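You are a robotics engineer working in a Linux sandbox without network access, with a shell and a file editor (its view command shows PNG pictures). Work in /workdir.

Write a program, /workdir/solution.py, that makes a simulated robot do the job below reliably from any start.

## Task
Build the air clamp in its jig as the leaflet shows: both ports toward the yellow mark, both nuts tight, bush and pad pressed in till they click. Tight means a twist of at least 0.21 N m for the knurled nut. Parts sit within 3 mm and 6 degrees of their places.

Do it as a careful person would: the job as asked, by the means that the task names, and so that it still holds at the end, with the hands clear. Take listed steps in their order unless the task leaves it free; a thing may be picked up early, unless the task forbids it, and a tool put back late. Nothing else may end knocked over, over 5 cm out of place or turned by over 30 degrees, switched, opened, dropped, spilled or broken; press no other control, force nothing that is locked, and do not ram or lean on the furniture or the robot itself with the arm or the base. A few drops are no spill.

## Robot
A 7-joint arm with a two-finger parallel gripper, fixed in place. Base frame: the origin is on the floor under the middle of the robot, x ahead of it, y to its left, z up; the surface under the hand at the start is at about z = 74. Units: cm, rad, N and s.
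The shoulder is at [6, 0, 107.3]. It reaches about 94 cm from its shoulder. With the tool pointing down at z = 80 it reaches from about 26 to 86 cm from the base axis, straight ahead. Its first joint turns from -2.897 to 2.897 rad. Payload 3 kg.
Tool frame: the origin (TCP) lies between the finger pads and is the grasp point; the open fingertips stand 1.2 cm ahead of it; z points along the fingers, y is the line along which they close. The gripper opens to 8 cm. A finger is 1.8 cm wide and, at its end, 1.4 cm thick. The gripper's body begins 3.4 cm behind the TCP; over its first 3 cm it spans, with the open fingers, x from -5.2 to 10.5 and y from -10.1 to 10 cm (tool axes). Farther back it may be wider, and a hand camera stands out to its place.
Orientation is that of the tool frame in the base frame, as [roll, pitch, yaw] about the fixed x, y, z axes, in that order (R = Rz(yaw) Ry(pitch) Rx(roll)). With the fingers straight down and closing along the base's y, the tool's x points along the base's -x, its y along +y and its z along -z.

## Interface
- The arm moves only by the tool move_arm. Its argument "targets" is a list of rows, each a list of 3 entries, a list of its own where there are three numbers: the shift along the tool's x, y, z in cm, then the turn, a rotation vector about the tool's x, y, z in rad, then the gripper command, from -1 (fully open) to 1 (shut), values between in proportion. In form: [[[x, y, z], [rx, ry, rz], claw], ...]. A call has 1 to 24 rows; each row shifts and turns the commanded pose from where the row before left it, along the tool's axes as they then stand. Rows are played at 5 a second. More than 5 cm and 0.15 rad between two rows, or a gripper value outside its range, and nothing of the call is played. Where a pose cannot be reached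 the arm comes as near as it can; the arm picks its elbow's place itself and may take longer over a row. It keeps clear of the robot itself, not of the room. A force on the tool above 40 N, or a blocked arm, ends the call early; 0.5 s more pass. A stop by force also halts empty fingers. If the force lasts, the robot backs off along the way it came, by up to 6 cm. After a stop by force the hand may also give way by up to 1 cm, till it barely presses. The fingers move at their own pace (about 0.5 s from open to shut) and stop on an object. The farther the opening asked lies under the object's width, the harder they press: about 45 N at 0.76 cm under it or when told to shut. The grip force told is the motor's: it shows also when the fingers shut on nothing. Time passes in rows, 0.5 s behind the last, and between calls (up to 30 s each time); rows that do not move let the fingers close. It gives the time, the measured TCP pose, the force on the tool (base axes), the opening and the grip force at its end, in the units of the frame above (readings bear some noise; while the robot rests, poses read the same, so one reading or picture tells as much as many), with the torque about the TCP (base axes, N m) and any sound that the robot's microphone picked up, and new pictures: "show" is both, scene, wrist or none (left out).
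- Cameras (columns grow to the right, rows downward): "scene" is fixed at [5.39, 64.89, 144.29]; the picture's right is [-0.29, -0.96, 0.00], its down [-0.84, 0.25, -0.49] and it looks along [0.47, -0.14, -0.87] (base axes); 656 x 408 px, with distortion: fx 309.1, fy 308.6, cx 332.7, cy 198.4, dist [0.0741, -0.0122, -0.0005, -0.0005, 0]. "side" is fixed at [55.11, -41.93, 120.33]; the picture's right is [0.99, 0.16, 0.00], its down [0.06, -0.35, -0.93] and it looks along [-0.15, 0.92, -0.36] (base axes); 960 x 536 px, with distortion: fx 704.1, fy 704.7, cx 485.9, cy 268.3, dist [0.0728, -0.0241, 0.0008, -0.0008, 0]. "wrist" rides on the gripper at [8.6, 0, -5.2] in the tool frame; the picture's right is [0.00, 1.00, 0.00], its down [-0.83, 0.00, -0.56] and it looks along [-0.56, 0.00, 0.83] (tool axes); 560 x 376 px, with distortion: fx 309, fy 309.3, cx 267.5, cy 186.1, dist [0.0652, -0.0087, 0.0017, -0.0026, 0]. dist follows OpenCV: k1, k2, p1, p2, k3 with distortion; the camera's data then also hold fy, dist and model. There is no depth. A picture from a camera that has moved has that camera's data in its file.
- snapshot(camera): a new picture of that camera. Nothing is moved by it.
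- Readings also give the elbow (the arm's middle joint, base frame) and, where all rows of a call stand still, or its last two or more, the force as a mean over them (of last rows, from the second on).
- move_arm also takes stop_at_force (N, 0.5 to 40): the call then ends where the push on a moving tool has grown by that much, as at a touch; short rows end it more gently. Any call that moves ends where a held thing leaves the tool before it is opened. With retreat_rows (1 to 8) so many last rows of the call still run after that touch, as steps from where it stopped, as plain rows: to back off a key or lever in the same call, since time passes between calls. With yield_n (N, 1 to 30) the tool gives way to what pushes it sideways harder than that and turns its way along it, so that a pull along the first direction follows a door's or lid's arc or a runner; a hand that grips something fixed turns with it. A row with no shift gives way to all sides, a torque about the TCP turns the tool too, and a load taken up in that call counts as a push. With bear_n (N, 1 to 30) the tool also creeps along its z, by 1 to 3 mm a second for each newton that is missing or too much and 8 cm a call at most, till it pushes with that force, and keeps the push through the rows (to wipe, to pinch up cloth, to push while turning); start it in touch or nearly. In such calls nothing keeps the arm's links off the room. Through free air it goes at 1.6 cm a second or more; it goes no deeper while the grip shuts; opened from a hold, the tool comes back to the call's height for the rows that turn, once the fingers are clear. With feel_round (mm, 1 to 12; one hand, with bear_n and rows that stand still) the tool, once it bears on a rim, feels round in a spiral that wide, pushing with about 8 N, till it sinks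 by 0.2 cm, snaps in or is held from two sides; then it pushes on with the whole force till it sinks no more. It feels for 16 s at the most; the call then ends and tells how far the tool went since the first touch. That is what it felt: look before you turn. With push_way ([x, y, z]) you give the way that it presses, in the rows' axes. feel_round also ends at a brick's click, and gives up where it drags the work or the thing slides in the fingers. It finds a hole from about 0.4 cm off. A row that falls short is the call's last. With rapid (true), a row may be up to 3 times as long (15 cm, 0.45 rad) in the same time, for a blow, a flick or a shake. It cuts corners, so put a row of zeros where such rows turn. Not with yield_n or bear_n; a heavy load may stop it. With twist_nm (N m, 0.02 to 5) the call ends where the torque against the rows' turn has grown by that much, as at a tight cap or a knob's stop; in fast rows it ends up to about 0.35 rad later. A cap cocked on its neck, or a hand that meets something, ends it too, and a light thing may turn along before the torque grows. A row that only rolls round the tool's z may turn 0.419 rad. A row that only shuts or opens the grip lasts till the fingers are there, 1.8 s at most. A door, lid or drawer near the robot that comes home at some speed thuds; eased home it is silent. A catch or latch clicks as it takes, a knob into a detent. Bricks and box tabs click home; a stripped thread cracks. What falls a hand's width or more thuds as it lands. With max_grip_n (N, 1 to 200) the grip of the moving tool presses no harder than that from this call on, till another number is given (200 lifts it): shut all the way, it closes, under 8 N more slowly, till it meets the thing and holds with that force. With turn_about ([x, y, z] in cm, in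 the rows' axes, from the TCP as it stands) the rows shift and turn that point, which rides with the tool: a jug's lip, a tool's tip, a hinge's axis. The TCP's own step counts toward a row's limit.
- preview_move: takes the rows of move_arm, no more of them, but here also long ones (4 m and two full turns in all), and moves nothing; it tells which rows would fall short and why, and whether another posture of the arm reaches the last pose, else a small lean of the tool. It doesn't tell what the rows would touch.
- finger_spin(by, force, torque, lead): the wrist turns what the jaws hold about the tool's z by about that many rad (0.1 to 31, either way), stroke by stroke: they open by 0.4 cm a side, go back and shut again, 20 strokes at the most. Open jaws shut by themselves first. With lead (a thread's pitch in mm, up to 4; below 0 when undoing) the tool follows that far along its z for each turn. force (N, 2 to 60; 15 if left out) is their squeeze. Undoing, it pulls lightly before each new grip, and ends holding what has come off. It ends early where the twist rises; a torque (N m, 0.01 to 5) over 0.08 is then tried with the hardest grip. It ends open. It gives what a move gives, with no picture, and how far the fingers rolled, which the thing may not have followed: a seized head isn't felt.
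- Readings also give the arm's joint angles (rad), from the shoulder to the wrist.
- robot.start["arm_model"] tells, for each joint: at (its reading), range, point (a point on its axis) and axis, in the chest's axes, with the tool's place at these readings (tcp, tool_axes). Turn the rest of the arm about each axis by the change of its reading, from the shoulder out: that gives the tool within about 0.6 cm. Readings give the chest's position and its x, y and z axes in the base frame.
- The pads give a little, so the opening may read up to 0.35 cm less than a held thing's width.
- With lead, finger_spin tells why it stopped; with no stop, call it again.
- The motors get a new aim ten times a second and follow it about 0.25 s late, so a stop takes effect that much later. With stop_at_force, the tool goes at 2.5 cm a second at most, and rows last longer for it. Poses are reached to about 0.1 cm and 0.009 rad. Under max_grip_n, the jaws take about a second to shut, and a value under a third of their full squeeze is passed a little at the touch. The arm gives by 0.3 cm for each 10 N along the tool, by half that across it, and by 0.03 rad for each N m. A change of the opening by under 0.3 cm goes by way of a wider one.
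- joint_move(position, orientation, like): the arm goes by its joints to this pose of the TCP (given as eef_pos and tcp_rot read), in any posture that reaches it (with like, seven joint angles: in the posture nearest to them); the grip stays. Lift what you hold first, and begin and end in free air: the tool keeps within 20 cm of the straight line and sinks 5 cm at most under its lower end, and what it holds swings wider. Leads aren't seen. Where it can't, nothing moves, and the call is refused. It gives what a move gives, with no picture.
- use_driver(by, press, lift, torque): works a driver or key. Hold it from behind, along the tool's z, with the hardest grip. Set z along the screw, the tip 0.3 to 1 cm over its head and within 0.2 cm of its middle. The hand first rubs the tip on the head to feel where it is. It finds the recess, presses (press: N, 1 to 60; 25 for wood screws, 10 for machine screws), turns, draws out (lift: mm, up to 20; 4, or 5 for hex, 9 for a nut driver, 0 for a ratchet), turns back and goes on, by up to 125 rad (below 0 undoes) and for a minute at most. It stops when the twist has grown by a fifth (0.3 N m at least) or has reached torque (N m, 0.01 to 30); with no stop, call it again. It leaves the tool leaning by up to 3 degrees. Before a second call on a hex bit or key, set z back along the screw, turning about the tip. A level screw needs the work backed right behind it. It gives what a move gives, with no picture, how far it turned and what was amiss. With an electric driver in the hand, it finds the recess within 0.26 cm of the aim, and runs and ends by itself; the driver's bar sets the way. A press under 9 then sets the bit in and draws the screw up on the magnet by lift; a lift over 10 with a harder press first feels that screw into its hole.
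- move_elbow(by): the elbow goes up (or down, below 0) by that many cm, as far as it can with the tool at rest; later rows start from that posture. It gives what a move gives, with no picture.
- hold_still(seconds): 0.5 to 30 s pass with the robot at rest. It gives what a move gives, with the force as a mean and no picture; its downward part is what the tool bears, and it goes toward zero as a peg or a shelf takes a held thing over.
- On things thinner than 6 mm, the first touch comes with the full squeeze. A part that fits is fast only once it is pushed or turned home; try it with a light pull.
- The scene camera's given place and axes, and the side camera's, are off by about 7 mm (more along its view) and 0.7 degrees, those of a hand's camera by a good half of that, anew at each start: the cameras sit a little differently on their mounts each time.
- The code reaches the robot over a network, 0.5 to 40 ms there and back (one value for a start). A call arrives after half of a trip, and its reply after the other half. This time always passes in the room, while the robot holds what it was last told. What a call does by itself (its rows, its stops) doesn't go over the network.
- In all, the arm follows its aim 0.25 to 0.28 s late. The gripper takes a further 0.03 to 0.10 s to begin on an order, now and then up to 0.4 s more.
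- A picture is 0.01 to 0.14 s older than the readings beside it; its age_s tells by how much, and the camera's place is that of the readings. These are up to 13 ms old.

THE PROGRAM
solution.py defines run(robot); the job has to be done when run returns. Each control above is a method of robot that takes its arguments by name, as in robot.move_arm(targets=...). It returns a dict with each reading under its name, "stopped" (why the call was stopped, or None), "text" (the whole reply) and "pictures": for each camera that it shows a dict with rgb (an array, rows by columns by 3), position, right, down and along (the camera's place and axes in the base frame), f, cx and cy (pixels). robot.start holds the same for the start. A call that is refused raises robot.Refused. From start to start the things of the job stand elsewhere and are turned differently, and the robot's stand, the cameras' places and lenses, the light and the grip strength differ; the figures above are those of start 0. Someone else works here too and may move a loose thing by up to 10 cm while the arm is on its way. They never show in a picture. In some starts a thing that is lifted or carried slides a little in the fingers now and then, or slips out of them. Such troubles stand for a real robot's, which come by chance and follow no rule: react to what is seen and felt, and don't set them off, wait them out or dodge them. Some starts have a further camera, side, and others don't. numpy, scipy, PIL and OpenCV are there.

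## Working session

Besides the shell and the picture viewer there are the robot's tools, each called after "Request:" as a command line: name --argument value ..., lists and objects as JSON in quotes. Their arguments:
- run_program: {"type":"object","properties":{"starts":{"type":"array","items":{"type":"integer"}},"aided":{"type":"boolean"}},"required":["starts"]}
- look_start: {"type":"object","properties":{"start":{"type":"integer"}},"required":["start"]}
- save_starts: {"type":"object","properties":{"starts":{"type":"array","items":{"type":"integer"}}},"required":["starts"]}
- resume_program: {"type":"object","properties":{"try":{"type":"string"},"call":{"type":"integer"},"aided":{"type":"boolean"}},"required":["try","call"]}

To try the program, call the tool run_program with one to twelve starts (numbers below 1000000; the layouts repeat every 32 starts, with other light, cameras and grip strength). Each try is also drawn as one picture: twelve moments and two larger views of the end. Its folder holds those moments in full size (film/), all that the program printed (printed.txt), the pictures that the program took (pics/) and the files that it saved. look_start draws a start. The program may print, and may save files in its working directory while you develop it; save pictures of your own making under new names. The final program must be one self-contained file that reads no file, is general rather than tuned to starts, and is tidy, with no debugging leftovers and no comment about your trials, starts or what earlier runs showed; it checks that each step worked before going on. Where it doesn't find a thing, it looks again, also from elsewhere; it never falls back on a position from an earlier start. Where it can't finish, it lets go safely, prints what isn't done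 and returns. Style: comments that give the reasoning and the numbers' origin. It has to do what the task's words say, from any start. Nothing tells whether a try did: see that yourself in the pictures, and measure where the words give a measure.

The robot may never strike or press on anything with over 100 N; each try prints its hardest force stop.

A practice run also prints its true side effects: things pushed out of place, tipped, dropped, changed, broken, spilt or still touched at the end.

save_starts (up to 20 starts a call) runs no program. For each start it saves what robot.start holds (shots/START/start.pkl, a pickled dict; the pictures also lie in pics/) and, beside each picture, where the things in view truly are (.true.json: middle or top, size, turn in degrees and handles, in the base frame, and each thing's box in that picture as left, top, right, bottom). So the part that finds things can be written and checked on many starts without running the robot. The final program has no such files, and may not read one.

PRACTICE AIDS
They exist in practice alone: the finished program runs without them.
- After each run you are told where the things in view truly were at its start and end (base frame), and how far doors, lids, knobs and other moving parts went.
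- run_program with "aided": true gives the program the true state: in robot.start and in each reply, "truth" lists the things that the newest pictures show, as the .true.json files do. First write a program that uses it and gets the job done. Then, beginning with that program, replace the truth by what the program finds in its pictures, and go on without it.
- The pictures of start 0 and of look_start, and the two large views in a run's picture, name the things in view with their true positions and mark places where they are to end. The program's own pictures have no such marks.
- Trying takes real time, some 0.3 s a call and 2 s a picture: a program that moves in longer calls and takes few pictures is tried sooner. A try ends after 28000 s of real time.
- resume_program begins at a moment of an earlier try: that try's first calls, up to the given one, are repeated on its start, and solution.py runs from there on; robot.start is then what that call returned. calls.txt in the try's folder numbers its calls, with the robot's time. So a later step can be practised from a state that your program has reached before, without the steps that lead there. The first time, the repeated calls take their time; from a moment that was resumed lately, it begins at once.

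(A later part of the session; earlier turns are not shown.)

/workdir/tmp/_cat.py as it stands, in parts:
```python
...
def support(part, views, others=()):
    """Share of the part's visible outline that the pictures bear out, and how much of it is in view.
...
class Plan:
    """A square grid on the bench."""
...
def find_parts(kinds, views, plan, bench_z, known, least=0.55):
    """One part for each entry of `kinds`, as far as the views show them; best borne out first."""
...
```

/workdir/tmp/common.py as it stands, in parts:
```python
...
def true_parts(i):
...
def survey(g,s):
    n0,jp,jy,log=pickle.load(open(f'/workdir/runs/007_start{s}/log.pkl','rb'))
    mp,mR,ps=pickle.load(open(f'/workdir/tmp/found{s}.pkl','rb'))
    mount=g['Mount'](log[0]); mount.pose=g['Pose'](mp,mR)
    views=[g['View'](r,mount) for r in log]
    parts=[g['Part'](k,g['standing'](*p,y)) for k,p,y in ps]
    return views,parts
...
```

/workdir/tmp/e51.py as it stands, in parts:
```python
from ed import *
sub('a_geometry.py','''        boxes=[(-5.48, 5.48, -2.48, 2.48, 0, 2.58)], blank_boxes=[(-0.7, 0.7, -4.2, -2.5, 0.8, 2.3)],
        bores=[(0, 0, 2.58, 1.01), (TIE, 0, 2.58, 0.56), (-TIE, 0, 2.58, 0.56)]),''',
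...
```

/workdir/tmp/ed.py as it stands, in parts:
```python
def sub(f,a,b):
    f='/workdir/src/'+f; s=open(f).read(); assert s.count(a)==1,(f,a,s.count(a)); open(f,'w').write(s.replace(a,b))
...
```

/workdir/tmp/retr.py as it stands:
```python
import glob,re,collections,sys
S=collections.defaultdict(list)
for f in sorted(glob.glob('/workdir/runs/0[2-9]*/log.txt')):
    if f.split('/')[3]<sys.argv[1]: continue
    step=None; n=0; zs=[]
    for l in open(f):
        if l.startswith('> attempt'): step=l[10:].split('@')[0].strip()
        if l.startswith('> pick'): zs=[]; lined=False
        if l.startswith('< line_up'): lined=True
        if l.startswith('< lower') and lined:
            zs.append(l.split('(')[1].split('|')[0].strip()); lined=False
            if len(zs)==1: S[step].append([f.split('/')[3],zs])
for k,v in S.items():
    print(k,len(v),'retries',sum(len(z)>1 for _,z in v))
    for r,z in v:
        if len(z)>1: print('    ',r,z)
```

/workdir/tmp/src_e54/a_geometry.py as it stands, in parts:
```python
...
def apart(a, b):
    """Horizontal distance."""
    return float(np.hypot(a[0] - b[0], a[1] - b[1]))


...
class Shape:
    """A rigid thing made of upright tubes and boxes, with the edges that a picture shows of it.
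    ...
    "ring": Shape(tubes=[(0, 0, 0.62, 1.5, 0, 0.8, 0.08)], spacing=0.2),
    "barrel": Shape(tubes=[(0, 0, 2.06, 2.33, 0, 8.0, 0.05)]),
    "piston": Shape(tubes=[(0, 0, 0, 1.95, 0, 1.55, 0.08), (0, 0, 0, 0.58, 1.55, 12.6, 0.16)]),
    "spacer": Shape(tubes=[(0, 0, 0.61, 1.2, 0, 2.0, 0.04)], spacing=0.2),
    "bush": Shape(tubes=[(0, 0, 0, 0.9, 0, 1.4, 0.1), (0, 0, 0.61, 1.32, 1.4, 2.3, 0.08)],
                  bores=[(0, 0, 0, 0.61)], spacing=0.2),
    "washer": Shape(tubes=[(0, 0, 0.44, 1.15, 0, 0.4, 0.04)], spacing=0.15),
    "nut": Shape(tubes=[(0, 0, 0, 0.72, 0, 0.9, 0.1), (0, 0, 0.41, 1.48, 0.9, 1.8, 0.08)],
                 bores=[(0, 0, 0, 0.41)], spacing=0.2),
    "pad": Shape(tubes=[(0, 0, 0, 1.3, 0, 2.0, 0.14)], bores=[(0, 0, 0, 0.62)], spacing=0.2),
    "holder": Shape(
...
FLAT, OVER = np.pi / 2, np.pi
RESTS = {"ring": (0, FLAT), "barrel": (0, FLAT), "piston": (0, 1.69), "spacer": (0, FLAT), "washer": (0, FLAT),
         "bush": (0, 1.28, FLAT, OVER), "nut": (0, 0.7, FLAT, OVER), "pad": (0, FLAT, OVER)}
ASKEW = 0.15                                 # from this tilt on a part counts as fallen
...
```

```bash
cd /workdir; cat src/z_dev.py; grep -n "examine" runs/0[2-3]*/log.txt | grep -i "nut\|bush\|pad" | cut -c1-220 | head -40
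```

```text
# ---- development logging (not part of the final program)
import pickle as _pk, traceback as _tb, time as _time, os as _os, glob as _glob
np.set_printoptions(precision=2, suppress=True, linewidth=250)
_LOG = []; _VIEWS = []; _N = [0]; _JOB = []; _STATES = []
_KNOWN = ('t:', 'eef_pos', 'tcp_rot', 'ft_force', 'mean force', 'moment', 'opening', 'grasp_force', 'joint', 'elbow', 'chest')
def _log(*a):
    _LOG.append(' '.join(str(x) for x in a))
def _pp(pose):
    J = _JOB[0].jig
    q = (standing(*J.pose.p[:2], 0, J.pose.yaw).inverse() @ pose) if J else pose
    return '(%.2f %.2f %.2f | yaw %.1f tilt %.1f %.1f)' % (*q.p, np.degrees(q.yaw), *np.degrees(q.R[:2, 2]))
class _Robot:
    def __init__(self, robot):
        self._r = robot; self.start = robot.start; self.Refused = robot.Refused
    def __getattr__(self, name):
        f = getattr(self._r, name)
        def call(**k):
            r = _slip(f, k) if name == 'move_arm' and SLIPS else f(**k); _N[0] += 1
            if name in ('move_elbow', 'joint_move'): _log('   elbow', _JOB[0].arm.reading['elbow'], '->', r['elbow'], _JOB[0].arm.reading['joint angles'], '->', r['joint angles'])
            o = {a: b for a, b in k.items() if a not in ('targets', 'like', 'position', 'orientation')}
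            if 'eef_pos' in r:
                t = tool_pose(r); extra = ' | '.join(l for l in r['text'].split('\n') if l and not l.startswith(_KNOWN) and 'picture' not in l[:12])
                _log('   #%d t%.0f %s %d %s -> %s F%s %s op %.2f %s' % (_N[0], r['t'], name, len(k.get('targets', ())), o or '', _pp(t)[1:].split('|')[0], np.array(r['ft_force']).round(0), 'h%.2f Mz%.2f' % (wrap(heading_of(t.R) - _JOB[0].jig.pose.yaw), r['moment'][2]) if name != 'move_arm' or 'bear_n' in k or 'twist_nm' in k else '', r['opening'], extra), 'aim%s' % ((_JOB[0].arm.aim.p - t.p) @ _JOB[0].jig.pose.R) if _JOB[0].jig and not r['stopped'] else '')
            else:
                _log('   #%d %s' % (_N[0], name), r['text'][:300])
            return r
        return call
def _dump(j):
    idx = {id(p): k for k, p in enumerate(j.parts)}
    return dict(parts=[(p.kind, p.pose.p.copy(), p.pose.R.copy(), {a: b for a, b in vars(p).items() if a not in ('kind', 'shape', 'pose')}) for p in j.parts],
                built={k: idx.get(id(p)) for k, p in j.built.items()}, wanted=list(j.wanted), bench_z=j.bench_z, claw=j.arm.claw,
                mount=(j.arm.mount.pose.p, j.arm.mount.pose.R), room=j.room and (j.room.z, [(b.p, b.R) for b in j.room.borders], j.room.spheres))
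def _restore(j, s):
    j.parts = []
    for k, p, R, extra in s['parts']:
        j.parts.append(Part(k, Pose(p, R))); vars(j.parts[-1]).update(extra)
    j.jig = j.parts[0]; j.built = {k: j.parts[i] for k, i in s['built'].items()}; j.wanted = s['wanted']; j.bench_z = s['bench_z']
    j.held = next((p for p in j.parts if p.held), None); j.arm.claw = s['claw']; j.arm.mount.pose = Pose(*s['mount'])
    j.room = Room.__new__(Room); j.room.z = s['room'][0]; j.room.borders = [Pose(*b) for b in s['room'][1]]; j.room.spheres = s['room'][2]
def _wrap(cls, name):
    f = getattr(cls, name)
    def w(self, *a, **k):
        _log('>', name, *[x.kind if isinstance(x, Part) else ('%.2f' % x if isinstance(x, float) else x) for x in a if isinstance(x, (Part, str, float))], '@%d' % _N[0] if name == 'attempt' else '')
        if name == 'attempt': _STATES.append((a[0], _N[0], _dump(self)))
        try:
            r = f(self, *a, **k)
        except Trouble as e:
            _log('!!', name, e); raise
        except Exception:
            _log(_tb.format_exc()); raise
        h = self.held
        if name == 'examine': _log('<', name, r and (r.kind, _pp(r.pose), 'tilt %.2f az %.2f' % (r.pose.tilt, r.azimuth)), 'v%d' % (len(_VIEWS) - 1))
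        elif h or r is not None:
            _log('<', name, ('held ' + _pp(h.world(self.arm.tool))) if h else '', np.round(r, 2) if isinstance(r, float) or (isinstance(r, tuple) and isinstance(r[0], float)) else (r if isinstance(r, bool) else ''))
        return r
    setattr(cls, name, w)
for _c in (Worker, Assembly):
    for _n in [n for n in vars(_c) if n in ('attempt', 'search', 'recover', 'pick', 'line_up', 'lower', 'let_go', 'set_down', 'press_home', 'run_down', 'restage', 'tighten', 'confirm', 'overview', 'make_room', 'check_pegs', 'examine', 'stand_up', 'dislodge', 'wrench', 'empty_hand', 'withdraw')]:
        _wrap(_c, _n)
_fit = fit
def fit(parts, views, others=(), *a, **k):
    before = [p.pose for p in parts]
    _fit(parts, views, others, *a, **k)
    if _JOB and _JOB[0].room is not None and len(parts) == 1 and any(parts[0] is p for p in _JOB[0].parts):
        p = parts[0]; sc = support(p, views[-1:], others)
        _log('      fit v%d/%d %s %s d%s sup %.2f/%.2f' % (views[-1].n, len(views), p.kind, _pp(p.world(views[-1].tool)), p.pose.p - before[0].p, *sc), ('hand %s' % p.pose.p) if p.held else '')
        _VIEWS[views[-1].n]['fits'].append((p.kind, p.held, p.pose.p, p.pose.R))
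_fp = find_parts
def find_parts(kinds, *a, **k):
    r = _fp(kinds, *a, **k)
    _log('      find', kinds if len(kinds) < 5 else len(kinds), '->', [(p.kind, _pp(p.pose)) for p in r] if len(r) < 4 else len(r))
    return r
_look = Worker.look
def _lk(self):
    v = _look(self); v.n = len(_VIEWS)
    r = {k: x for k, x in self.arm.reading.items() if k != 'truth'}
    _VIEWS.append(dict(reading=r, call=_N[0], fits=[], parts=[(p.kind, p.held, p.pose.p, p.pose.R) for p in self.parts]))
    return v
Worker.look = _lk
_init = Worker.__init__
def _in(self, robot):
    _JOB[:] = [self]; _init(self, robot)
Worker.__init__ = _in
_run = run
DROPS = None
SLIPS = None; SEED = 0; _SL = dict(part=None, row=None, done=set(), rng=None)
#DEV#
def _drop(j, kind, lean, height):
    part = j.loose(kind)[0]
    if getattr(j, '_done', None) == (kind, lean, height): return
    opts = j.make_room(part, part.pose)
    _, tool = max(opts.values(), key=lambda o: o[0])
    j.pick(part, tool)
    spheres = j.obstacles()
    for up, place, tw in product((0, 1.5, 3, 4.5, 6), j.free_places(part)[3:30], (0.3, 0.0, -0.4, 0.7, 2.9)):
        pose = part.shape.laid(place + UP * (height + up), tool_axes(bearing(place) + tw, lean) @ part.pose.R)
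        t = pose @ part.pose.inverse()
        if reachable(t) and clearance(t, 8.0, spheres, j.bench_z) > 1.0: break
    else: raise Trouble('no drop pose')
    _log('   drop at', _pp(pose), 'tilt %.2f up %.1f' % (pose.tilt, up))
    j.travel(t)
    j.arm.set_opening(8.0); j.arm.play([], rest=4)
    j._done = (kind, lean, height)
    j.arm.play(j.arm.line(j.arm.aim.shifted(UP * 8.0)))
    j.parts.remove(part); j.held = None
    raise Mishap('dropped on purpose')
def _wdrop(j, n):
    rng = np.random.default_rng(int(j.jig.pose.p[0] * 1e4) + n)
    if getattr(j, '_done', None) == n:
        part = j._last = j.parts[-1]
        _log('   recovered', part.kind, part.peg, _pp(part.pose))
        j.restage(part, lambda *a: True)
        return
    j._done = n
    for part in [p for p in j.loose('washer') if p.peg][:1]:
        opts = j.make_room(part, part.pose)
        j.pick(part, max(opts.values(), key=lambda o: o[0])[1])
        h, off = rng.uniform(0, 8), polar(rng.uniform(0, 6.3), rng.uniform(0, 0.9))
        _log('   drop at', h, np.linalg.norm(off))
        j.arm.play(j.arm.line(j.arm.aim.shifted(UP * h + off)), rest=2)
        j.arm.set_opening(4.0); j.arm.play([], rest=4)
        j.parts.remove(part); j.held = None
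        j.arm.play(j.arm.line(j.arm.aim.shifted(UP * 4.0)))
    raise Mishap('dropped on purpose')
def run(robot):
    t0 = _time.process_time()
    try:
        if DROPS:
            Assembly.steps = lambda self: [('drop %s %s %s' % d, partial(_drop, self, *d)) for d in DROPS]
        _run(_Robot(robot))
    except Exception:
        _log(_tb.format_exc()); print(_tb.format_exc()[-400:])
    j = _JOB[0]
    _log('cpu %.0f calls %d views %d' % (_time.process_time() - t0, _N[0], len(_VIEWS)))
    open('log.txt', 'w').write('\n'.join(_LOG) + '\n')
    _pk.dump(dict(views=_VIEWS, states=_STATES, mount=(j.arm.mount.pose.p, j.arm.mount.pose.R), jig=(j.jig.pose.p, j.jig.pose.yaw) if j.jig else None), open('log.pkl', 'wb'))
def _wtest(j):
    arm = j.arm
    for part in j.loose('washer'):
        tool = max(j.options(part, part.pose).values(), key=lambda o: o[0])[1]
        offset = part.pose.inverse() @ tool
        j.travel(tool.shifted(UP * 7.0), 3.3)
        views = [j.look()]; j.locate(part, views, 10)
        for depth, force in ((0.22, 200), (0.22, 12), (0.22, 20), (0.0, 200), (0.0, 12), (0.45, 200), (0.45, 12), (0.22, 200)):
            goal = (part.pose @ offset).shifted(-depth * UP)
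            arm.feel(goal, 6.0, look=True)
            j.locate(part, [views[0], j.look()], 0)
            arm.trim(lambda: (part.pose @ offset).p - depth * UP - arm.tool.p, 0.1)
            arm.claw = 1.0
            arm.play([], rest=7, max_grip_n=force)
            h = Part('washer', arm.tool.inverse() @ part.pose); h.held = True; z0 = h.pose.p.copy()
            arm.play(arm.line(arm.aim.shifted(UP * 2.0), 1.0), look=True)
            v = j.look()
            for _ in range(3): fit([h], [v], (), (0.3, 0.3, 0.3, 0.1, 0.1, 0.02), search=12)
            print('depth %.2f force %3d op %.2f grip %.0f tilt about x %.1f y %.1f shift %s sup %.2f' % (depth, force, arm.opening, arm.reading['grasp_force'], np.degrees(h.pose.R[1, 2]), np.degrees(h.pose.R[0, 2]), h.pose.p - z0, support(h, [v])[0]))
            arm.feel(arm.aim.shifted(-UP * 1.9), 4.0, 1.2)
            arm.set_opening(3.3); arm.play([], rest=4)
        j.rise(15)
def _map(j):
    arm = j.arm
    b = bearing(j.jig.pose.p)
    j.look_from(Pose(j.over(b, 52, 30).p, tool_axes(b, 0.0)))
    first = True
    for lean in (-1.2, -0.9):
      for r in (42, 50, 58, 66):
        out = []
        for twist in (-1.5, -1.0, -0.5, 0.0, 0.5, 1.0, 1.57, 2.2, 2.7, 3.14):
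            goal = Pose(j.over(b, r, 7.0).p, tool_axes(b + twist, lean))
            over = Pose(j.over(b, r, 20.0).p, goal.R)
            sw = arm.swing(over)
            path = [sw[k] for k in np.linspace(0, len(sw) - 1, min(len(sw), 20)).astype(int)] + arm.line(goal, 5.0, over)
            rows, a = [], arm.aim
            for p in path:
                s = a.inverse() @ p; a = p
                rows.append([s.p.tolist(), Rotation.from_matrix(s.R).as_rotvec().tolist(), -1.0])
            t = _time.time(); res = j.robot.preview_move(targets=rows)
            if first: print(res.keys(), res['text'], _time.time() - t); first = False
            _log('MAP', lean, r, twist, reachable(goal), 'stretch %.0f' % stretch(goal), 'clr %.1f' % clearance(goal, 5, np.zeros((0, 4)), j.bench_z), len(rows), res['text'][:400].replace('\n', ' '))
def _rdrop(j):
    """lets the first ring go beside the spigot"""
    if not getattr(j, '_rd', 0):
        j._rd = 1
        rng = np.random.default_rng(int(j.jig.pose.p[0] * 1e4))
        rear = j.built['rear block']; seat = j.on(rear, 2.6)
        put = j.make_room(j.loose('ring')[0], seat(), 0.25); tool = j.fetch('ring', put)
        vs = []
        for h in (6.2, 3.5 + rng.uniform(0.3, 1.5)): j.line_up(seat, tool, rear.pose.p[2] + h, rear, vs, 0.0)
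        back = -polar(heading_of(j.arm.aim.R) + rng.uniform(0, 6.28))
        j.arm.play(j.arm.line(j.arm.aim.shifted(back * rng.uniform(0.4, 0.7))), rest=2)
        part = j.held
        j.arm.set_opening(3.6); j.arm.play([], rest=4)
        j.parts.remove(part); j.held = None
        j.arm.play(j.arm.line(j.arm.aim.shifted(UP * 4.0)))
        raise Mishap('dropped on purpose')
    j.first_ring()
def _slip(f, k):
    j = _JOB[0]; part = j.held
    if part is None or not j.holding():
        _SL['part'] = None
        return f(**k)
    if _SL['rng'] is None: _SL['rng'] = np.random.default_rng(int(j.jig.pose.p[0] * 1e4) + SEED)
    if part is not _SL['part']:
        _SL['part'] = part; key = (_STATES[-1][0], part.kind); rng = _SL['rng']
        _SL['row'] = int(rng.uniform(5, 50)) if key not in _SL['done'] and rng.random() < SLIPS.get(part.kind, SLIPS.get('*', 0)) else None
        _SL['done'].add(key)
    rows = k['targets']
    if _SL['row'] is None: return f(**k)
    if _SL['row'] >= len(rows):
        _SL['row'] -= len(rows)
        return f(**k)
    n = _SL['row']; _SL['row'] = None
    claw = float(1 - (GRIPS[part.kind].width + 0.5) / 4)
    rows = rows[:n] + [[a, b, claw] for a, b, c in (rows[n:] + [[[0, 0, 0], [0, 0, 0], 0]] * 2)[:2]]
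    rows = (rows + [[[0, 0, 0], [0, 0, 0], claw]] * 2)
    f(targets=rows[:24]); r = f(targets=[[[0, 0, 0], [0, 0, 0], claw]] * 3); r = f(targets=[[[0, 0, 0], [0, 0, 0], 1.0]] * 4)
    _log('   drop at', part.kind, _pp(part.world(tool_pose(r))), 'op %.2f' % r['opening'])
    return dict(r, stopped='the held thing left the tool (test)')
def _rplace(j, spots):
    """lets a ring go at an awkward spot of the jig"""
    k = getattr(j, '_rp', 0)
    if k >= len(spots): return
    j._rp = k + 1
    pose = j.jig.pose @ standing(*spots[k])
    for z in np.arange(0, 4, 0.4):
        put = j.options(j.loose('ring')[0], pose.shifted(UP * z), 0.3, j.movable())
        if put: break
    pose = pose.shifted(UP * z)
    put = j.make_room(j.loose('ring')[0], pose, 0.3); tool = j.fetch('ring', put)
    j.travel(j.tool_for(pose.shifted(UP * 3), tool)); j.arm.feel(j.tool_for(pose, tool), 4.0)
    part = j.held; _log('   drop at', _pp(part.world(j.arm.tool)))
    j.arm.set_opening(3.6); j.arm.play([], rest=4)
    j.parts.remove(part); j.held = None
    j.arm.play(j.arm.line(j.arm.aim.shifted(UP * 4.0)))
    raise Mishap('dropped on purpose')
runs/020_start54/log.txt:34:> examine nut 
runs/020_start54/log.txt:44:< examine ('nut', '(3.95 -23.16 74.01 | yaw 45.1 tilt 0.0 0.0)', 'tilt 0.00 az 0.00') v22
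runs/026_start68/log.txt:335:> examine bush 
runs/026_start68/log.txt:345:< examine ('bush', '(13.63 15.55 74.00 | yaw 45.0 tilt 0.0 0.0)', 'tilt 0.00 az 0.00') v68
runs/031_start67/log.txt:576:> examine nut 
runs/031_start67/log.txt:586:< examine ('nut', '(7.12 -19.92 73.98 | yaw 45.1 tilt 0.0 0.0)', 'tilt 0.00 az 0.00') v105
runs/031_start73/log.txt:704:> examine nut 
runs/031_start73/log.txt:718:< examine ('nut', '(-19.63 -1.54 75.49 | yaw -128.3 tilt -35.5 -45.0)', 'tilt 1.57 az -3.02') v134
runs/031_start73/log.txt:749:> examine nut 
runs/031_start73/log.txt:759:< examine ('nut', '(-19.89 -12.47 74.01 | yaw 44.9 tilt 0.0 0.0)', 'tilt 0.00 az 0.00') v141
runs/031_start74/log.txt:307:> examine bush 
runs/031_start74/log.txt:319:< examine ('bush', '(-10.52 -9.84 74.02 | yaw 45.4 tilt 0.0 0.0)', 'tilt 0.00 az 0.00') v65
runs/031_start76/log.txt:559:> examine nut 
runs/031_start76/log.txt:569:< examine ('nut', '(13.18 -0.13 73.99 | yaw 44.9 tilt 0.0 0.0)', 'tilt 0.00 az 0.00') v102
runs/031_start76/log.txt:708:> examine nut 
runs/031_start76/log.txt:720:< examine ('nut', '(3.86 -0.08 88.46 | yaw -153.1 tilt -51.1 -25.9)', 'tilt 1.57 az 2.83') v126
runs/031_start76/log.txt:750:> examine nut 
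runs/031_start76/log.txt:762:< examine ('nut', '(-21.08 -11.13 74.66 | yaw 114.5 tilt -8.1 46.4)', 'tilt 0.96 az 0.96') v133
runs/031_start76/log.txt:791:> examine nut 
runs/031_start76/log.txt:801:< examine ('nut', '(-21.48 -9.69 73.99 | yaw 105.1 tilt 0.0 0.0)', 'tilt 0.00 az 0.00') v140
runs/034_start83/log.txt:267:> examine pad 
runs/034_start83/log.txt:279:< examine ('pad', '(18.94 -13.20 73.84 | yaw 150.1 tilt -0.5 -1.4)', 'tilt 0.03 az -2.69') v58
runs/034_start83/log.txt:974:> examine nut 
runs/034_start83/log.txt:986:< examine ('nut', '(0.05 -5.83 75.47 | yaw 125.7 tilt -33.4 46.5)', 'tilt 1.57 az 1.41') v169
runs/034_start84/log.txt:375:> examine bush 
runs/034_start84/log.txt:387:< examine ('bush', '(-18.88 -7.08 76.29 | yaw -134.9 tilt 0.0 0.0)', 'tilt 3.14 az 0.00') v75
runs/034_start84/log.txt:419:> examine bush 
runs/034_start84/log.txt:429:< examine ('bush', '(-21.38 -4.26 74.85 | yaw -75.4 tilt 13.9 -53.1)', 'tilt 1.28 az -2.10') v82
runs/034_start84/log.txt:463:> examine bush 
runs/034_start84/log.txt:475:< examine ('bush', '(-21.86 -2.27 73.99 | yaw -72.0 tilt 0.0 0.0)', 'tilt 0.00 az 0.00') v89
```

```bash
cd /workdir/tmp; cat > e55.py <<'E'
from ed import *
f='a_geometry.py'
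sub(f,'(0, 0, 2.06, 2.33, 0, 8.0, 0.05)','(0, 0, 2.1, 2.35, 0, 8.0, 0.04)')
sub(f,'(0, 0, 0.61, 1.2, 0, 2.0, 0.04)','(0, 0, 0.68, 1.19, 0, 2.0, 0.03)')
sub(f,'[(0, 0, 0, 0.9, 0, 1.4, 0.1), (0, 0, 0.61, 1.32, 1.4, 2.3, 0.08)]','[(0, 0, 0, 0.9, 0, 1.37, 0.04), (0, 0, 0.68, 1.3, 1.37, 2.3, 0.05)]')
sub(f,'[(0, 0, 0, 0.72, 0, 0.9, 0.1), (0, 0, 0.41, 1.48, 0.9, 1.8, 0.08)]','[(0, 0, 0, 0.86, 0, 0.86, 0.09), (0, 0, 0.42, 1.43, 0.86, 1.8, 0.04)]')
sub(f,'''Shape(tubes=[(0, 0, 0, 1.3, 0, 2.0, 0.14)], bores=[(0, 0, 0, 0.62)], spacing=0.2),''',
'''Shape(tubes=[(0, 0, 0, 1.05, 1.3, 2.0, 0.0), (0, 0, 0, 1.29, 0, 1.81, 0.04)],
                 bores=[(0, 0, 0, 0.62)], spacing=0.2),''')
sub(f,'"nut": (0, 0.7, FLAT, OVER)','"nut": (0, 0.98, FLAT, OVER)')
E
cat > t64.py <<'E'
"""survey of all kinds, with the shapes of the given source folder"""
from common import *
import common
src=sys.argv[1]
g={}
exec(compile(''.join(open(f).read() for m in 'abc' for f in glob.glob(f'{src}/{m}_*.py')),'x','exec'),g); globals().update(g)
KINDS = ["rear block", "front block", "barrel", "piston", "ring", "ring", "spacer", "bush", "nut", "nut", "pad", "holder"]
import collections
S=collections.defaultdict(list)
for s in sorted(int(f.split('start')[1].split('/')[0]) for f in glob.glob('/workdir/runs/007_start*/log.pkl')):
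    try: views,parts=survey(g,s)
    except Exception as e: print(s,e); continue
    jig=[p for p in parts if p.kind=='jig'][0]
    found=find_parts(KINDS,views,Plan(jig.pose.p,50,0.15),74.0,[jig])
    if len(found)<12: print(s,'missing',collections.Counter(KINDS)-collections.Counter(p.kind for p in found))
    T=true_parts(s)
    for p in found:
        if p.kind=='holder': continue
        d=min(apart(p.pose.p,c) for k,c,y in T if k==p.kind)
        S[p.kind].append((d,support(p,views,found+[jig])[0]))
        if d>0.4: print(s,p.kind,'off',d)
for k,v in sorted(S.items()):
    v=np.array(v); print(k,len(v),'d mean %.3f max %.2f sup mean %.2f min %.2f'%(v[:,0].mean(),v[:,0].max(),v[:,1].mean(),v[:,1].min()))
E
python3 e55.py; (python3 t64.py /workdir/tmp/src_e54 > o_old.txt 2>&1 &); python3 t64.py /workdir/src > o_new.txt 2>&1; sleep 5; cat o_old.txt; echo; cat o_new.txt
```

```text
barrel 12 d mean 0.037 max 0.06 sup mean 0.80 min 0.64
bush 12 d mean 0.047 max 0.10 sup mean 0.86 min 0.80
front block 12 d mean 0.042 max 0.07 sup mean 0.84 min 0.80
nut 24 d mean 0.055 max 0.10 sup mean 0.84 min 0.75
pad 12 d mean 0.064 max 0.13 sup mean 0.85 min 0.81
piston 12 d mean 0.039 max 0.09 sup mean 0.85 min 0.80
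rear block 12 d mean 0.047 max 0.08 sup mean 0.88 min 0.82
ring 24 d mean 0.042 max 0.07 sup mean 0.95 min 0.91
spacer 12 d mean 0.040 max 0.07 sup mean 0.87 min 0.80

barrel 12 d mean 0.037 max 0.06 sup mean 0.76 min 0.64
bush 12 d mean 0.047 max 0.12 sup mean 0.86 min 0.78
front block 12 d mean 0.042 max 0.07 sup mean 0.84 min 0.80
nut 24 d mean 0.049 max 0.10 sup mean 0.84 min 0.73
pad 12 d mean 0.052 max 0.08 sup mean 0.86 min 0.84
piston 12 d mean 0.039 max 0.09 sup mean 0.85 min 0.80
rear block 12 d mean 0.047 max 0.08 sup mean 0.88 min 0.82
ring 24 d mean 0.042 max 0.07 sup mean 0.95 min 0.91
spacer 12 d mean 0.036 max 0.06 sup mean 0.85 min 0.78
```

```bash
cd /workdir/tmp; python3 retr.py 031 | cut -c1-230; python3 t34.py
```

```text
rear block 34 retries 7
     031_start76 ['-0.06 0.03 75.42', '0.04 -0.01 75.01']
     034_start79 ['0.01 0.12 75.58', '-0.01 -0.08 75.04']
     034_start82 ['0.07 0.01 75.57', '-0.04 -0.00 75.08']
     036_start86 ['0.01 -0.02 75.39', '0.02 0.07 75.02']
     036_start87 ['-0.02 0.06 75.50', '-0.01 0.01 75.04']
     036_start91 ['0.10 0.12 75.73', '-0.03 0.04 75.69', '0.09 0.02 75.71', '0.02 0.14 75.70', '0.01 0.02 75.70', '0.08 0.05 75.69', '-0.06 0.17 75.69', '0.00 -0.05 75.70', '-0.11 0.14 75.73', '-0.11 -0.05 75.71']
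     036_start91 ['-0.10 0.08 76.06', '0.05 -0.02 76.04', '0.08 0.08 76.07', '-0.09 0.07 76.07', '-0.13 -0.08 76.07', '-0.01 0.10 76.05', '-0.14 -0.01 76.09', '0.00 -0.11 76.05', '-0.05 0.05 76.10', '-0.21 -0.19 76.05']
first ring 29 retries 4
     034_start80 ['0.04 0.05 78.02', '0.00 0.04 78.03']
     034_start83 ['0.13 0.06 78.02', '0.04 -0.05 77.59']
     036_start89 ['-0.03 0.05 77.99', '-0.08 0.02 77.59']
     037_start99 ['0.06 0.00 77.99', '0.05 -0.04 77.59']
barrel 26 retries 0
piston 26 retries 0
front block 25 retries 3
     031_start67 ['-0.16 0.08 87.52', '-0.05 0.08 84.43']
     031_start77 ['0.20 0.04 87.65', '-0.11 -0.03 87.46', '0.26 0.06 87.65', '-0.13 -0.04 85.85', '-0.15 -0.01 84.43']
     034_start85 ['-0.19 -0.02 87.66', '0.03 -0.03 84.44']
bush 26 retries 0
second washer 24 retries 8
     031_start67 ['4.40 0.11 88.12', '4.31 0.01 87.37']
     031_start73 ['4.41 0.03 88.42', '4.47 0.02 88.40', '4.48 0.02 87.36']
     036_start86 ['4.35 -0.02 88.09', '4.31 0.02 88.01', '4.53 -0.07 88.16', '4.40 -0.01 88.08', '4.32 -0.08 87.29']
     036_start89 ['4.39 0.15 88.09', '4.39 0.11 88.07', '4.36 -0.02 87.32']
     037_start100 ['4.44 -0.11 88.12', '4.28 -0.05 87.27']
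     037_start95 ['4.38 -0.01 88.08', '4.39 -0.04 88.06', '4.34 -0.02 87.34']
     037_start97 ['4.36 -0.10 88.09', '4.37 -0.02 87.41']
     037_start98 ['4.38 0.09 88.07', '4.40 0.16 87.39']
first nut 23 retries 3
     036_start86 ['-4.34 -0.02 88.47', '-4.29 -0.02 88.47', '-4.33 -0.10 88.48', '-4.31 0.11 88.38', '-4.38 -0.07 88.39', '-4.22 -0.06 88.42', '-4.51 0.03 88.43', '-4.37 -0.14 88.43', '-4.36 0.12 88.35']
     036_start89 ['-4.31 0.02 88.50', '-4.37 0.01 88.50', '-4.29 -0.03 88.51', '-4.36 0.07 88.49', '-4.38 -0.02 88.49', '-4.24 0.21 88.38', '-4.36 0.17 88.37', '-4.27 -0.04 88.44', '-4.32 0.15 88.32']
     037_start103 ['-4.40 -0.03 88.44', '-4.39 0.00 88.42', '-4.33 -0.06 88.43', '-4.35 0.11 88.44', '-4.44 -0.05 88.43', '-4.27 -0.01 88.44', '-4.47 0.07 88.46', '-4.36 -0.09 88.44', '-4.24 0.13 88.35']
second nut 23 retries 0
pad 22 retries 2
     031_start74 ['0.04 0.05 90.65', '0.08 -0.02 89.93']
     037_start96 ['0.12 -0.12 90.94', '0.08 -0.10 90.98', '0.14 -0.14 90.98', '0.24 -0.14 90.99', '0.01 -0.17 90.99', '0.16 -0.03 90.99', '-0.11 -0.02 89.94']
spacer 27 retries 0
second ring 26 retries 0
first washer 24 retries 1
     036_start86 ['-4.46 0.07 88.05', '-4.42 -0.02 87.35']
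rear 14 retries 2
     032_start40 ['0.05 0.03 75.51', '-0.06 -0.04 75.00']
     032_start65 ['-0.00 0.05 75.47', '0.00 0.03 75.03']
ring 3 retries 0
024_start48 (19, 20, 21) places [[59.3, 48.0, 74.8], [60.3, 43.8, 74.8]] -> middle [58.75 48.44 74.99] tilt 0.00 floor 74.79 sup 0.72/0.73 options 22 best [(np.float64(0.31), (15, 0.0)), (np.float64(0.31), (33, 0.0))] 14.2s
024_start52 (22, 23, 24) places [[58.2, 39.2, 75.0], [58.7, 41.9, 74.0]] -> middle [58.32 41.5  74.71] tilt 0.55 floor 73.94 sup 0.78/0.97 options 7 best [(np.float64(-0.6), (0, -0.3)), (np.float64(-0.6), (18, 0.25))] landing tilt 0.01 hold [-0.6   0.    0.95] 15.9s
024_start58 (22, 23, 24) places [[51.9, 56.1, 74.0], [50.9, 55.4, 74.8]] -> middle [51.45 55.74 74.87] tilt 0.67 floor 74.00 sup 0.88/0.98 options 1 best [(np.float64(-1.35), (35, 0.0))] landing tilt 0.21 hold [ 0.  -0.   1.2] 13.4s
024_start44 (38, 39, 40) places [[53.6, 50.4, 75.0], [56.6, 52.9, 74.0]] -> middle [56.66 53.52 74.66] tilt 0.45 floor 73.98 sup 0.79/1.00 options 15 best [(np.float64(-0.29), (16, 0.25)), (np.float64(-0.22), (16, 0.0))] landing tilt 0.01 hold [-0.6   0.    0.95] 17.3s
024_start44 (22, 23, 24) places [[64.2, 60.3, 74.0], [63.8, 56.0, 74.8]] -> middle [64.19 60.36 74.2 ] tilt 0.00 floor 74.00 sup 0.92/1.00 options 3 best [(np.float64(0.26), -0.45), (np.float64(0.43), 0.3)] 6.2s
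026_start65 (23, 24, 25) places [[55.7, 36.1, 77.0], [55.5, 36.3, 75.0]] -> middle [55.45 36.32 78.07] tilt 0.39 floor 77.13 sup 0.93/0.97 options 0 best [] 19.9s
024_start52 (25, 26, 27) places [[40.5, 33.0, 74.0]] ->  6.4s
026_start65 (32, 33, 34) places [[44.8, 52.8, 74.0], [54.1, 44.6, 74.0]] -> middle [46.84 53.62 76.37] tilt 1.57 floor 74.02 sup 0.87/1.00 options 8 best [(np.float64(0.48), (0, 0.0)), (np.float64(0.48), (18, 0.0))] landing tilt 0.12 hold [-0.   -0.    0.55] 22.6s
```

```bash
cd /workdir/tmp; cat show.py; for r in 036_start86 036_start89 037_start103; do echo == $r; awk '/> attempt first nut/{p=1} /> run_down/{if(p)exit} p' ../runs/$r/log.txt | grep "fit v.* nut" | head -12 | cut -c1-170; done
```

```text
"""show.py RUNDIR zoom v1 v2 ... : overlays of the fits made in these views"""
from common import *
g=load('a','b','c'); globals().update(g)
def opened(run):
    D=pickle.load(open(glob.glob(f'/workdir/runs/{run}*/log.pkl')[0],'rb'))
    mount=Mount.__new__(Mount); mount.pose=Pose(*D['mount'])
    def mk(k,h,p,R):
        q=Part(k,Pose(p,R)); q.held=h; return q
    def get(n):
        e=D['views'][n]; parts=[mk(*x) for x in e['parts']]; fits={}
        for x in e['fits']: fits[x[0],x[1]]=mk(*x)
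        fits=list(fits.values())
        held=[f for f in fits if f.held] or [p for p in parts if p.held]
        v=View(e['reading'],mount,held[0] if held else None); v.n=n
        others=[p for p in parts if not any(f.kind==p.kind and f.held==p.held and np.linalg.norm(f.pose.p-p.pose.p)<2 for f in fits)]+fits
        return v,fits,others
    return D,get
if __name__=='__main__':
    D,get=opened(sys.argv[1]); ims=[]; size=int(sys.argv[2])
    for n in sys.argv[3:]:
        full=n.endswith('f'); n=int(n.rstrip('f')); v,fits,others=get(n)
        if full or not fits: im=overlay(g,v,others,others,zoom=size/376,box=(0,0,560,376))
        else:
            px=np.vstack([Match(f,v,others,2).pixels if Match(f,v,others,2).count else np.array([[280,188]]) for f in fits[:1]])
            c=(px.min(0)+px.max(0))/2; r=min(187,max(30,(px.max(0)-px.min(0)).max()/2+22)); c=np.clip(c,r,(560-r,376-r))
            im=overlay(g,v,fits,others,zoom=size/(2*r),box=tuple(np.r_[c-r,c+r].astype(int)))
        cv2.putText(im,str(n),(4,18),0,0.6,(255,255,0),2); ims.append(im)
    montage(ims,max(1,1700//max(i.shape[1] for i in ims)),'/workdir/tmp/o.png')
== 036_start86
      fit v89/1 nut (3.91 -23.14 74.00 | yaw 45.4 tilt 0.0 0.0) d[-0.01  0.07  0.  ] sup 0.89/1.00 
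      fit v90/2 nut (3.91 -23.12 74.00 | yaw 45.3 tilt 0.0 0.0) d[0.01 0.02 0.  ] sup 0.85/1.00 
      fit v91/1 nut (4.16 -23.33 77.12 | yaw 45.3 tilt -3.1 1.0) d[ 0.33 -0.05 -0.2 ] sup 0.96/0.79 hand [ 0.27 -0.    2.13]
      fit v91/1 nut (3.88 -23.09 76.92 | yaw 45.3 tilt -0.0 -0.0) d[-0.04 -0.02 -0.  ] sup 0.79/0.78 hand [-0.1   0.02  2.33]
      fit v92/1 nut (-4.13 0.10 91.33 | yaw 145.5 tilt -2.5 0.8) d[ 0.08 -0.   -0.05] sup 0.88/0.78 hand [ 0.34 -0.    2.08]
      fit v92/1 nut (-4.18 0.04 91.28 | yaw 145.5 tilt -0.1 -0.2) d[-0.01 -0.01  0.  ] sup 0.86/0.79 hand [ 0.26 -0.01  2.13]
      fit v93/1 nut (-4.43 -0.14 88.51 | yaw 145.9 tilt -0.4 0.8) d[-0.13  0.    0.06] sup 0.89/0.79 hand [ 0.13 -0.    2.19]
      fit v93/1 nut (-4.37 -0.03 88.56 | yaw 145.9 tilt -0.1 -0.1) d[-0.01 -0.01  0.  ] sup 0.88/0.78 hand [ 0.25 -0.01  2.13]
      fit v94/1 nut (-4.50 -0.08 88.53 | yaw 145.9 tilt -0.7 0.9) d[-0.1   0.    0.05] sup 0.94/0.78 hand [ 0.15 -0.01  2.18]
      fit v94/1 nut (-4.44 0.01 88.57 | yaw 145.9 tilt -0.1 -0.1) d[-0. -0.  0.] sup 0.86/0.78 hand [ 0.25 -0.02  2.13]
      fit v95/1 nut (-4.39 -0.22 88.54 | yaw 145.9 tilt -1.1 1.2) d[-0.14  0.01  0.08] sup 0.88/0.78 hand [ 0.12 -0.    2.2 ]
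      fit v95/1 nut (-4.33 -0.10 88.61 | yaw 145.9 tilt -0.1 -0.1) d[-0.01 -0.01  0.  ] sup 0.88/0.79 hand [ 0.24 -0.02  2.13]
== 036_start89
      fit v83/1 nut (21.12 -11.49 74.00 | yaw 55.5 tilt 0.0 0.0) d[-0.01  0.06  0.  ] sup 0.91/1.00 
      fit v84/2 nut (21.13 -11.46 74.00 | yaw 55.5 tilt 0.0 0.0) d[0.03 0.01 0.  ] sup 0.81/1.00 
      fit v85/1 nut (21.19 -11.52 76.96 | yaw 55.5 tilt -0.2 1.7) d[ 0.09  0.01 -0.04] sup 0.88/0.76 hand [ 0.11 -0.    2.17]
      fit v85/1 nut (21.17 -11.44 76.91 | yaw 55.5 tilt -0.0 0.1) d[ 0.  0. -0.] sup 0.80/0.76 hand [ 0.03 -0.01  2.22]
      fit v86/1 nut (-4.21 0.24 91.19 | yaw -174.1 tilt -2.3 -2.3) d[0.4  0.02 0.1 ] sup 0.91/0.76 hand [0.43 0.01 2.32]
      fit v86/1 nut (-4.32 0.06 91.29 | yaw -174.1 tilt -0.3 -0.1) d[0.19 0.02 0.  ] sup 0.29/0.77 hand [0.22 0.01 2.22]
      fit v87/1 nut (-4.38 0.06 88.53 | yaw -174.4 tilt 0.1 -0.1) d[ 0.03 -0.01 -0.02] sup 0.93/0.77 hand [0.46 0.   2.3 ]
      fit v87/1 nut (-4.40 0.03 88.51 | yaw -174.4 tilt 0.2 -0.1) d[-0. -0.  0.] sup 0.94/0.76 hand [0.43 0.   2.32]
      fit v88/1 nut (-4.43 0.08 88.55 | yaw -174.4 tilt 0.1 -0.2) d[ 0.04 -0.   -0.03] sup 0.91/0.77 hand [0.46 0.   2.29]
      fit v88/1 nut (-4.45 0.04 88.52 | yaw -174.4 tilt 0.1 -0.0) d[-0.  0.  0.] sup 0.97/0.76 hand [0.42 0.01 2.32]
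      fit v89/1 nut (-4.28 -0.08 88.52 | yaw -174.5 tilt 0.0 0.2) d[-0.01  0.01 -0.  ] sup 0.96/0.76 hand [0.42 0.01 2.32]
      fit v89/1 nut (-4.28 -0.07 88.52 | yaw -174.5 tilt 0.1 -0.0) d[-0. -0.  0.] sup 0.94/0.76 hand [0.42 0.01 2.32]
== 037_start103
      fit v101/1 nut (-2.03 -14.91 74.00 | yaw 46.2 tilt 0.0 0.0) d[-0.03  0.04  0.  ] sup 0.85/1.00 
      fit v102/2 nut (-2.02 -14.91 74.00 | yaw 46.2 tilt 0.0 0.0) d[ 0. -0.  0.] sup 0.83/1.00 
      fit v103/1 nut (-1.81 -15.23 77.17 | yaw 46.2 tilt -3.4 0.5) d[ 0.32  0.03 -0.17] sup 0.92/0.80 hand [0.36 0.04 2.15]
      fit v103/1 nut (-2.05 -15.00 77.00 | yaw 46.2 tilt -0.0 0.1) d[-0.    0.04 -0.  ] sup 0.74/0.79 hand [0.04 0.04 2.32]
      fit v104/1 nut (-4.25 -0.10 91.28 | yaw 145.7 tilt -0.4 0.2) d[ 0.07  0.02 -0.05] sup 0.80/0.81 hand [0.43 0.06 2.1 ]
      fit v104/1 nut (-4.32 -0.15 91.23 | yaw 145.7 tilt 0.0 -0.0) d[-0.01 -0.    0.  ] sup 0.84/0.80 hand [0.35 0.03 2.15]
      fit v105/1 nut (-4.37 0.00 88.55 | yaw 145.7 tilt -1.0 1.0) d[-0.04  0.03  0.02] sup 0.84/0.80 hand [0.31 0.06 2.17]
      fit v105/1 nut (-4.34 0.06 88.57 | yaw 145.7 tilt -0.0 -0.0) d[ 0.02  0.02 -0.  ] sup 0.82/0.81 hand [0.37 0.05 2.15]
      fit v106/1 nut (-4.40 0.01 88.55 | yaw 145.7 tilt -0.9 0.9) d[-0.05  0.01  0.01] sup 0.84/0.80 hand [0.32 0.06 2.16]
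      fit v106/1 nut (-4.38 0.07 88.56 | yaw 145.7 tilt -0.1 -0.1) d[ 0. -0. -0.] sup 0.85/0.81 hand [0.38 0.05 2.15]
      fit v107/1 nut (-4.36 0.01 88.55 | yaw 145.8 tilt -2.2 1.0) d[ 0.04  0.01 -0.04] sup 0.93/0.78 hand [0.42 0.06 2.11]
      fit v107/1 nut (-4.39 -0.02 88.52 | yaw 145.7 tilt -0.1 -0.1) d[ 0.  0. -0.] sup 0.82/0.81 hand [0.38 0.05 2.15]
```

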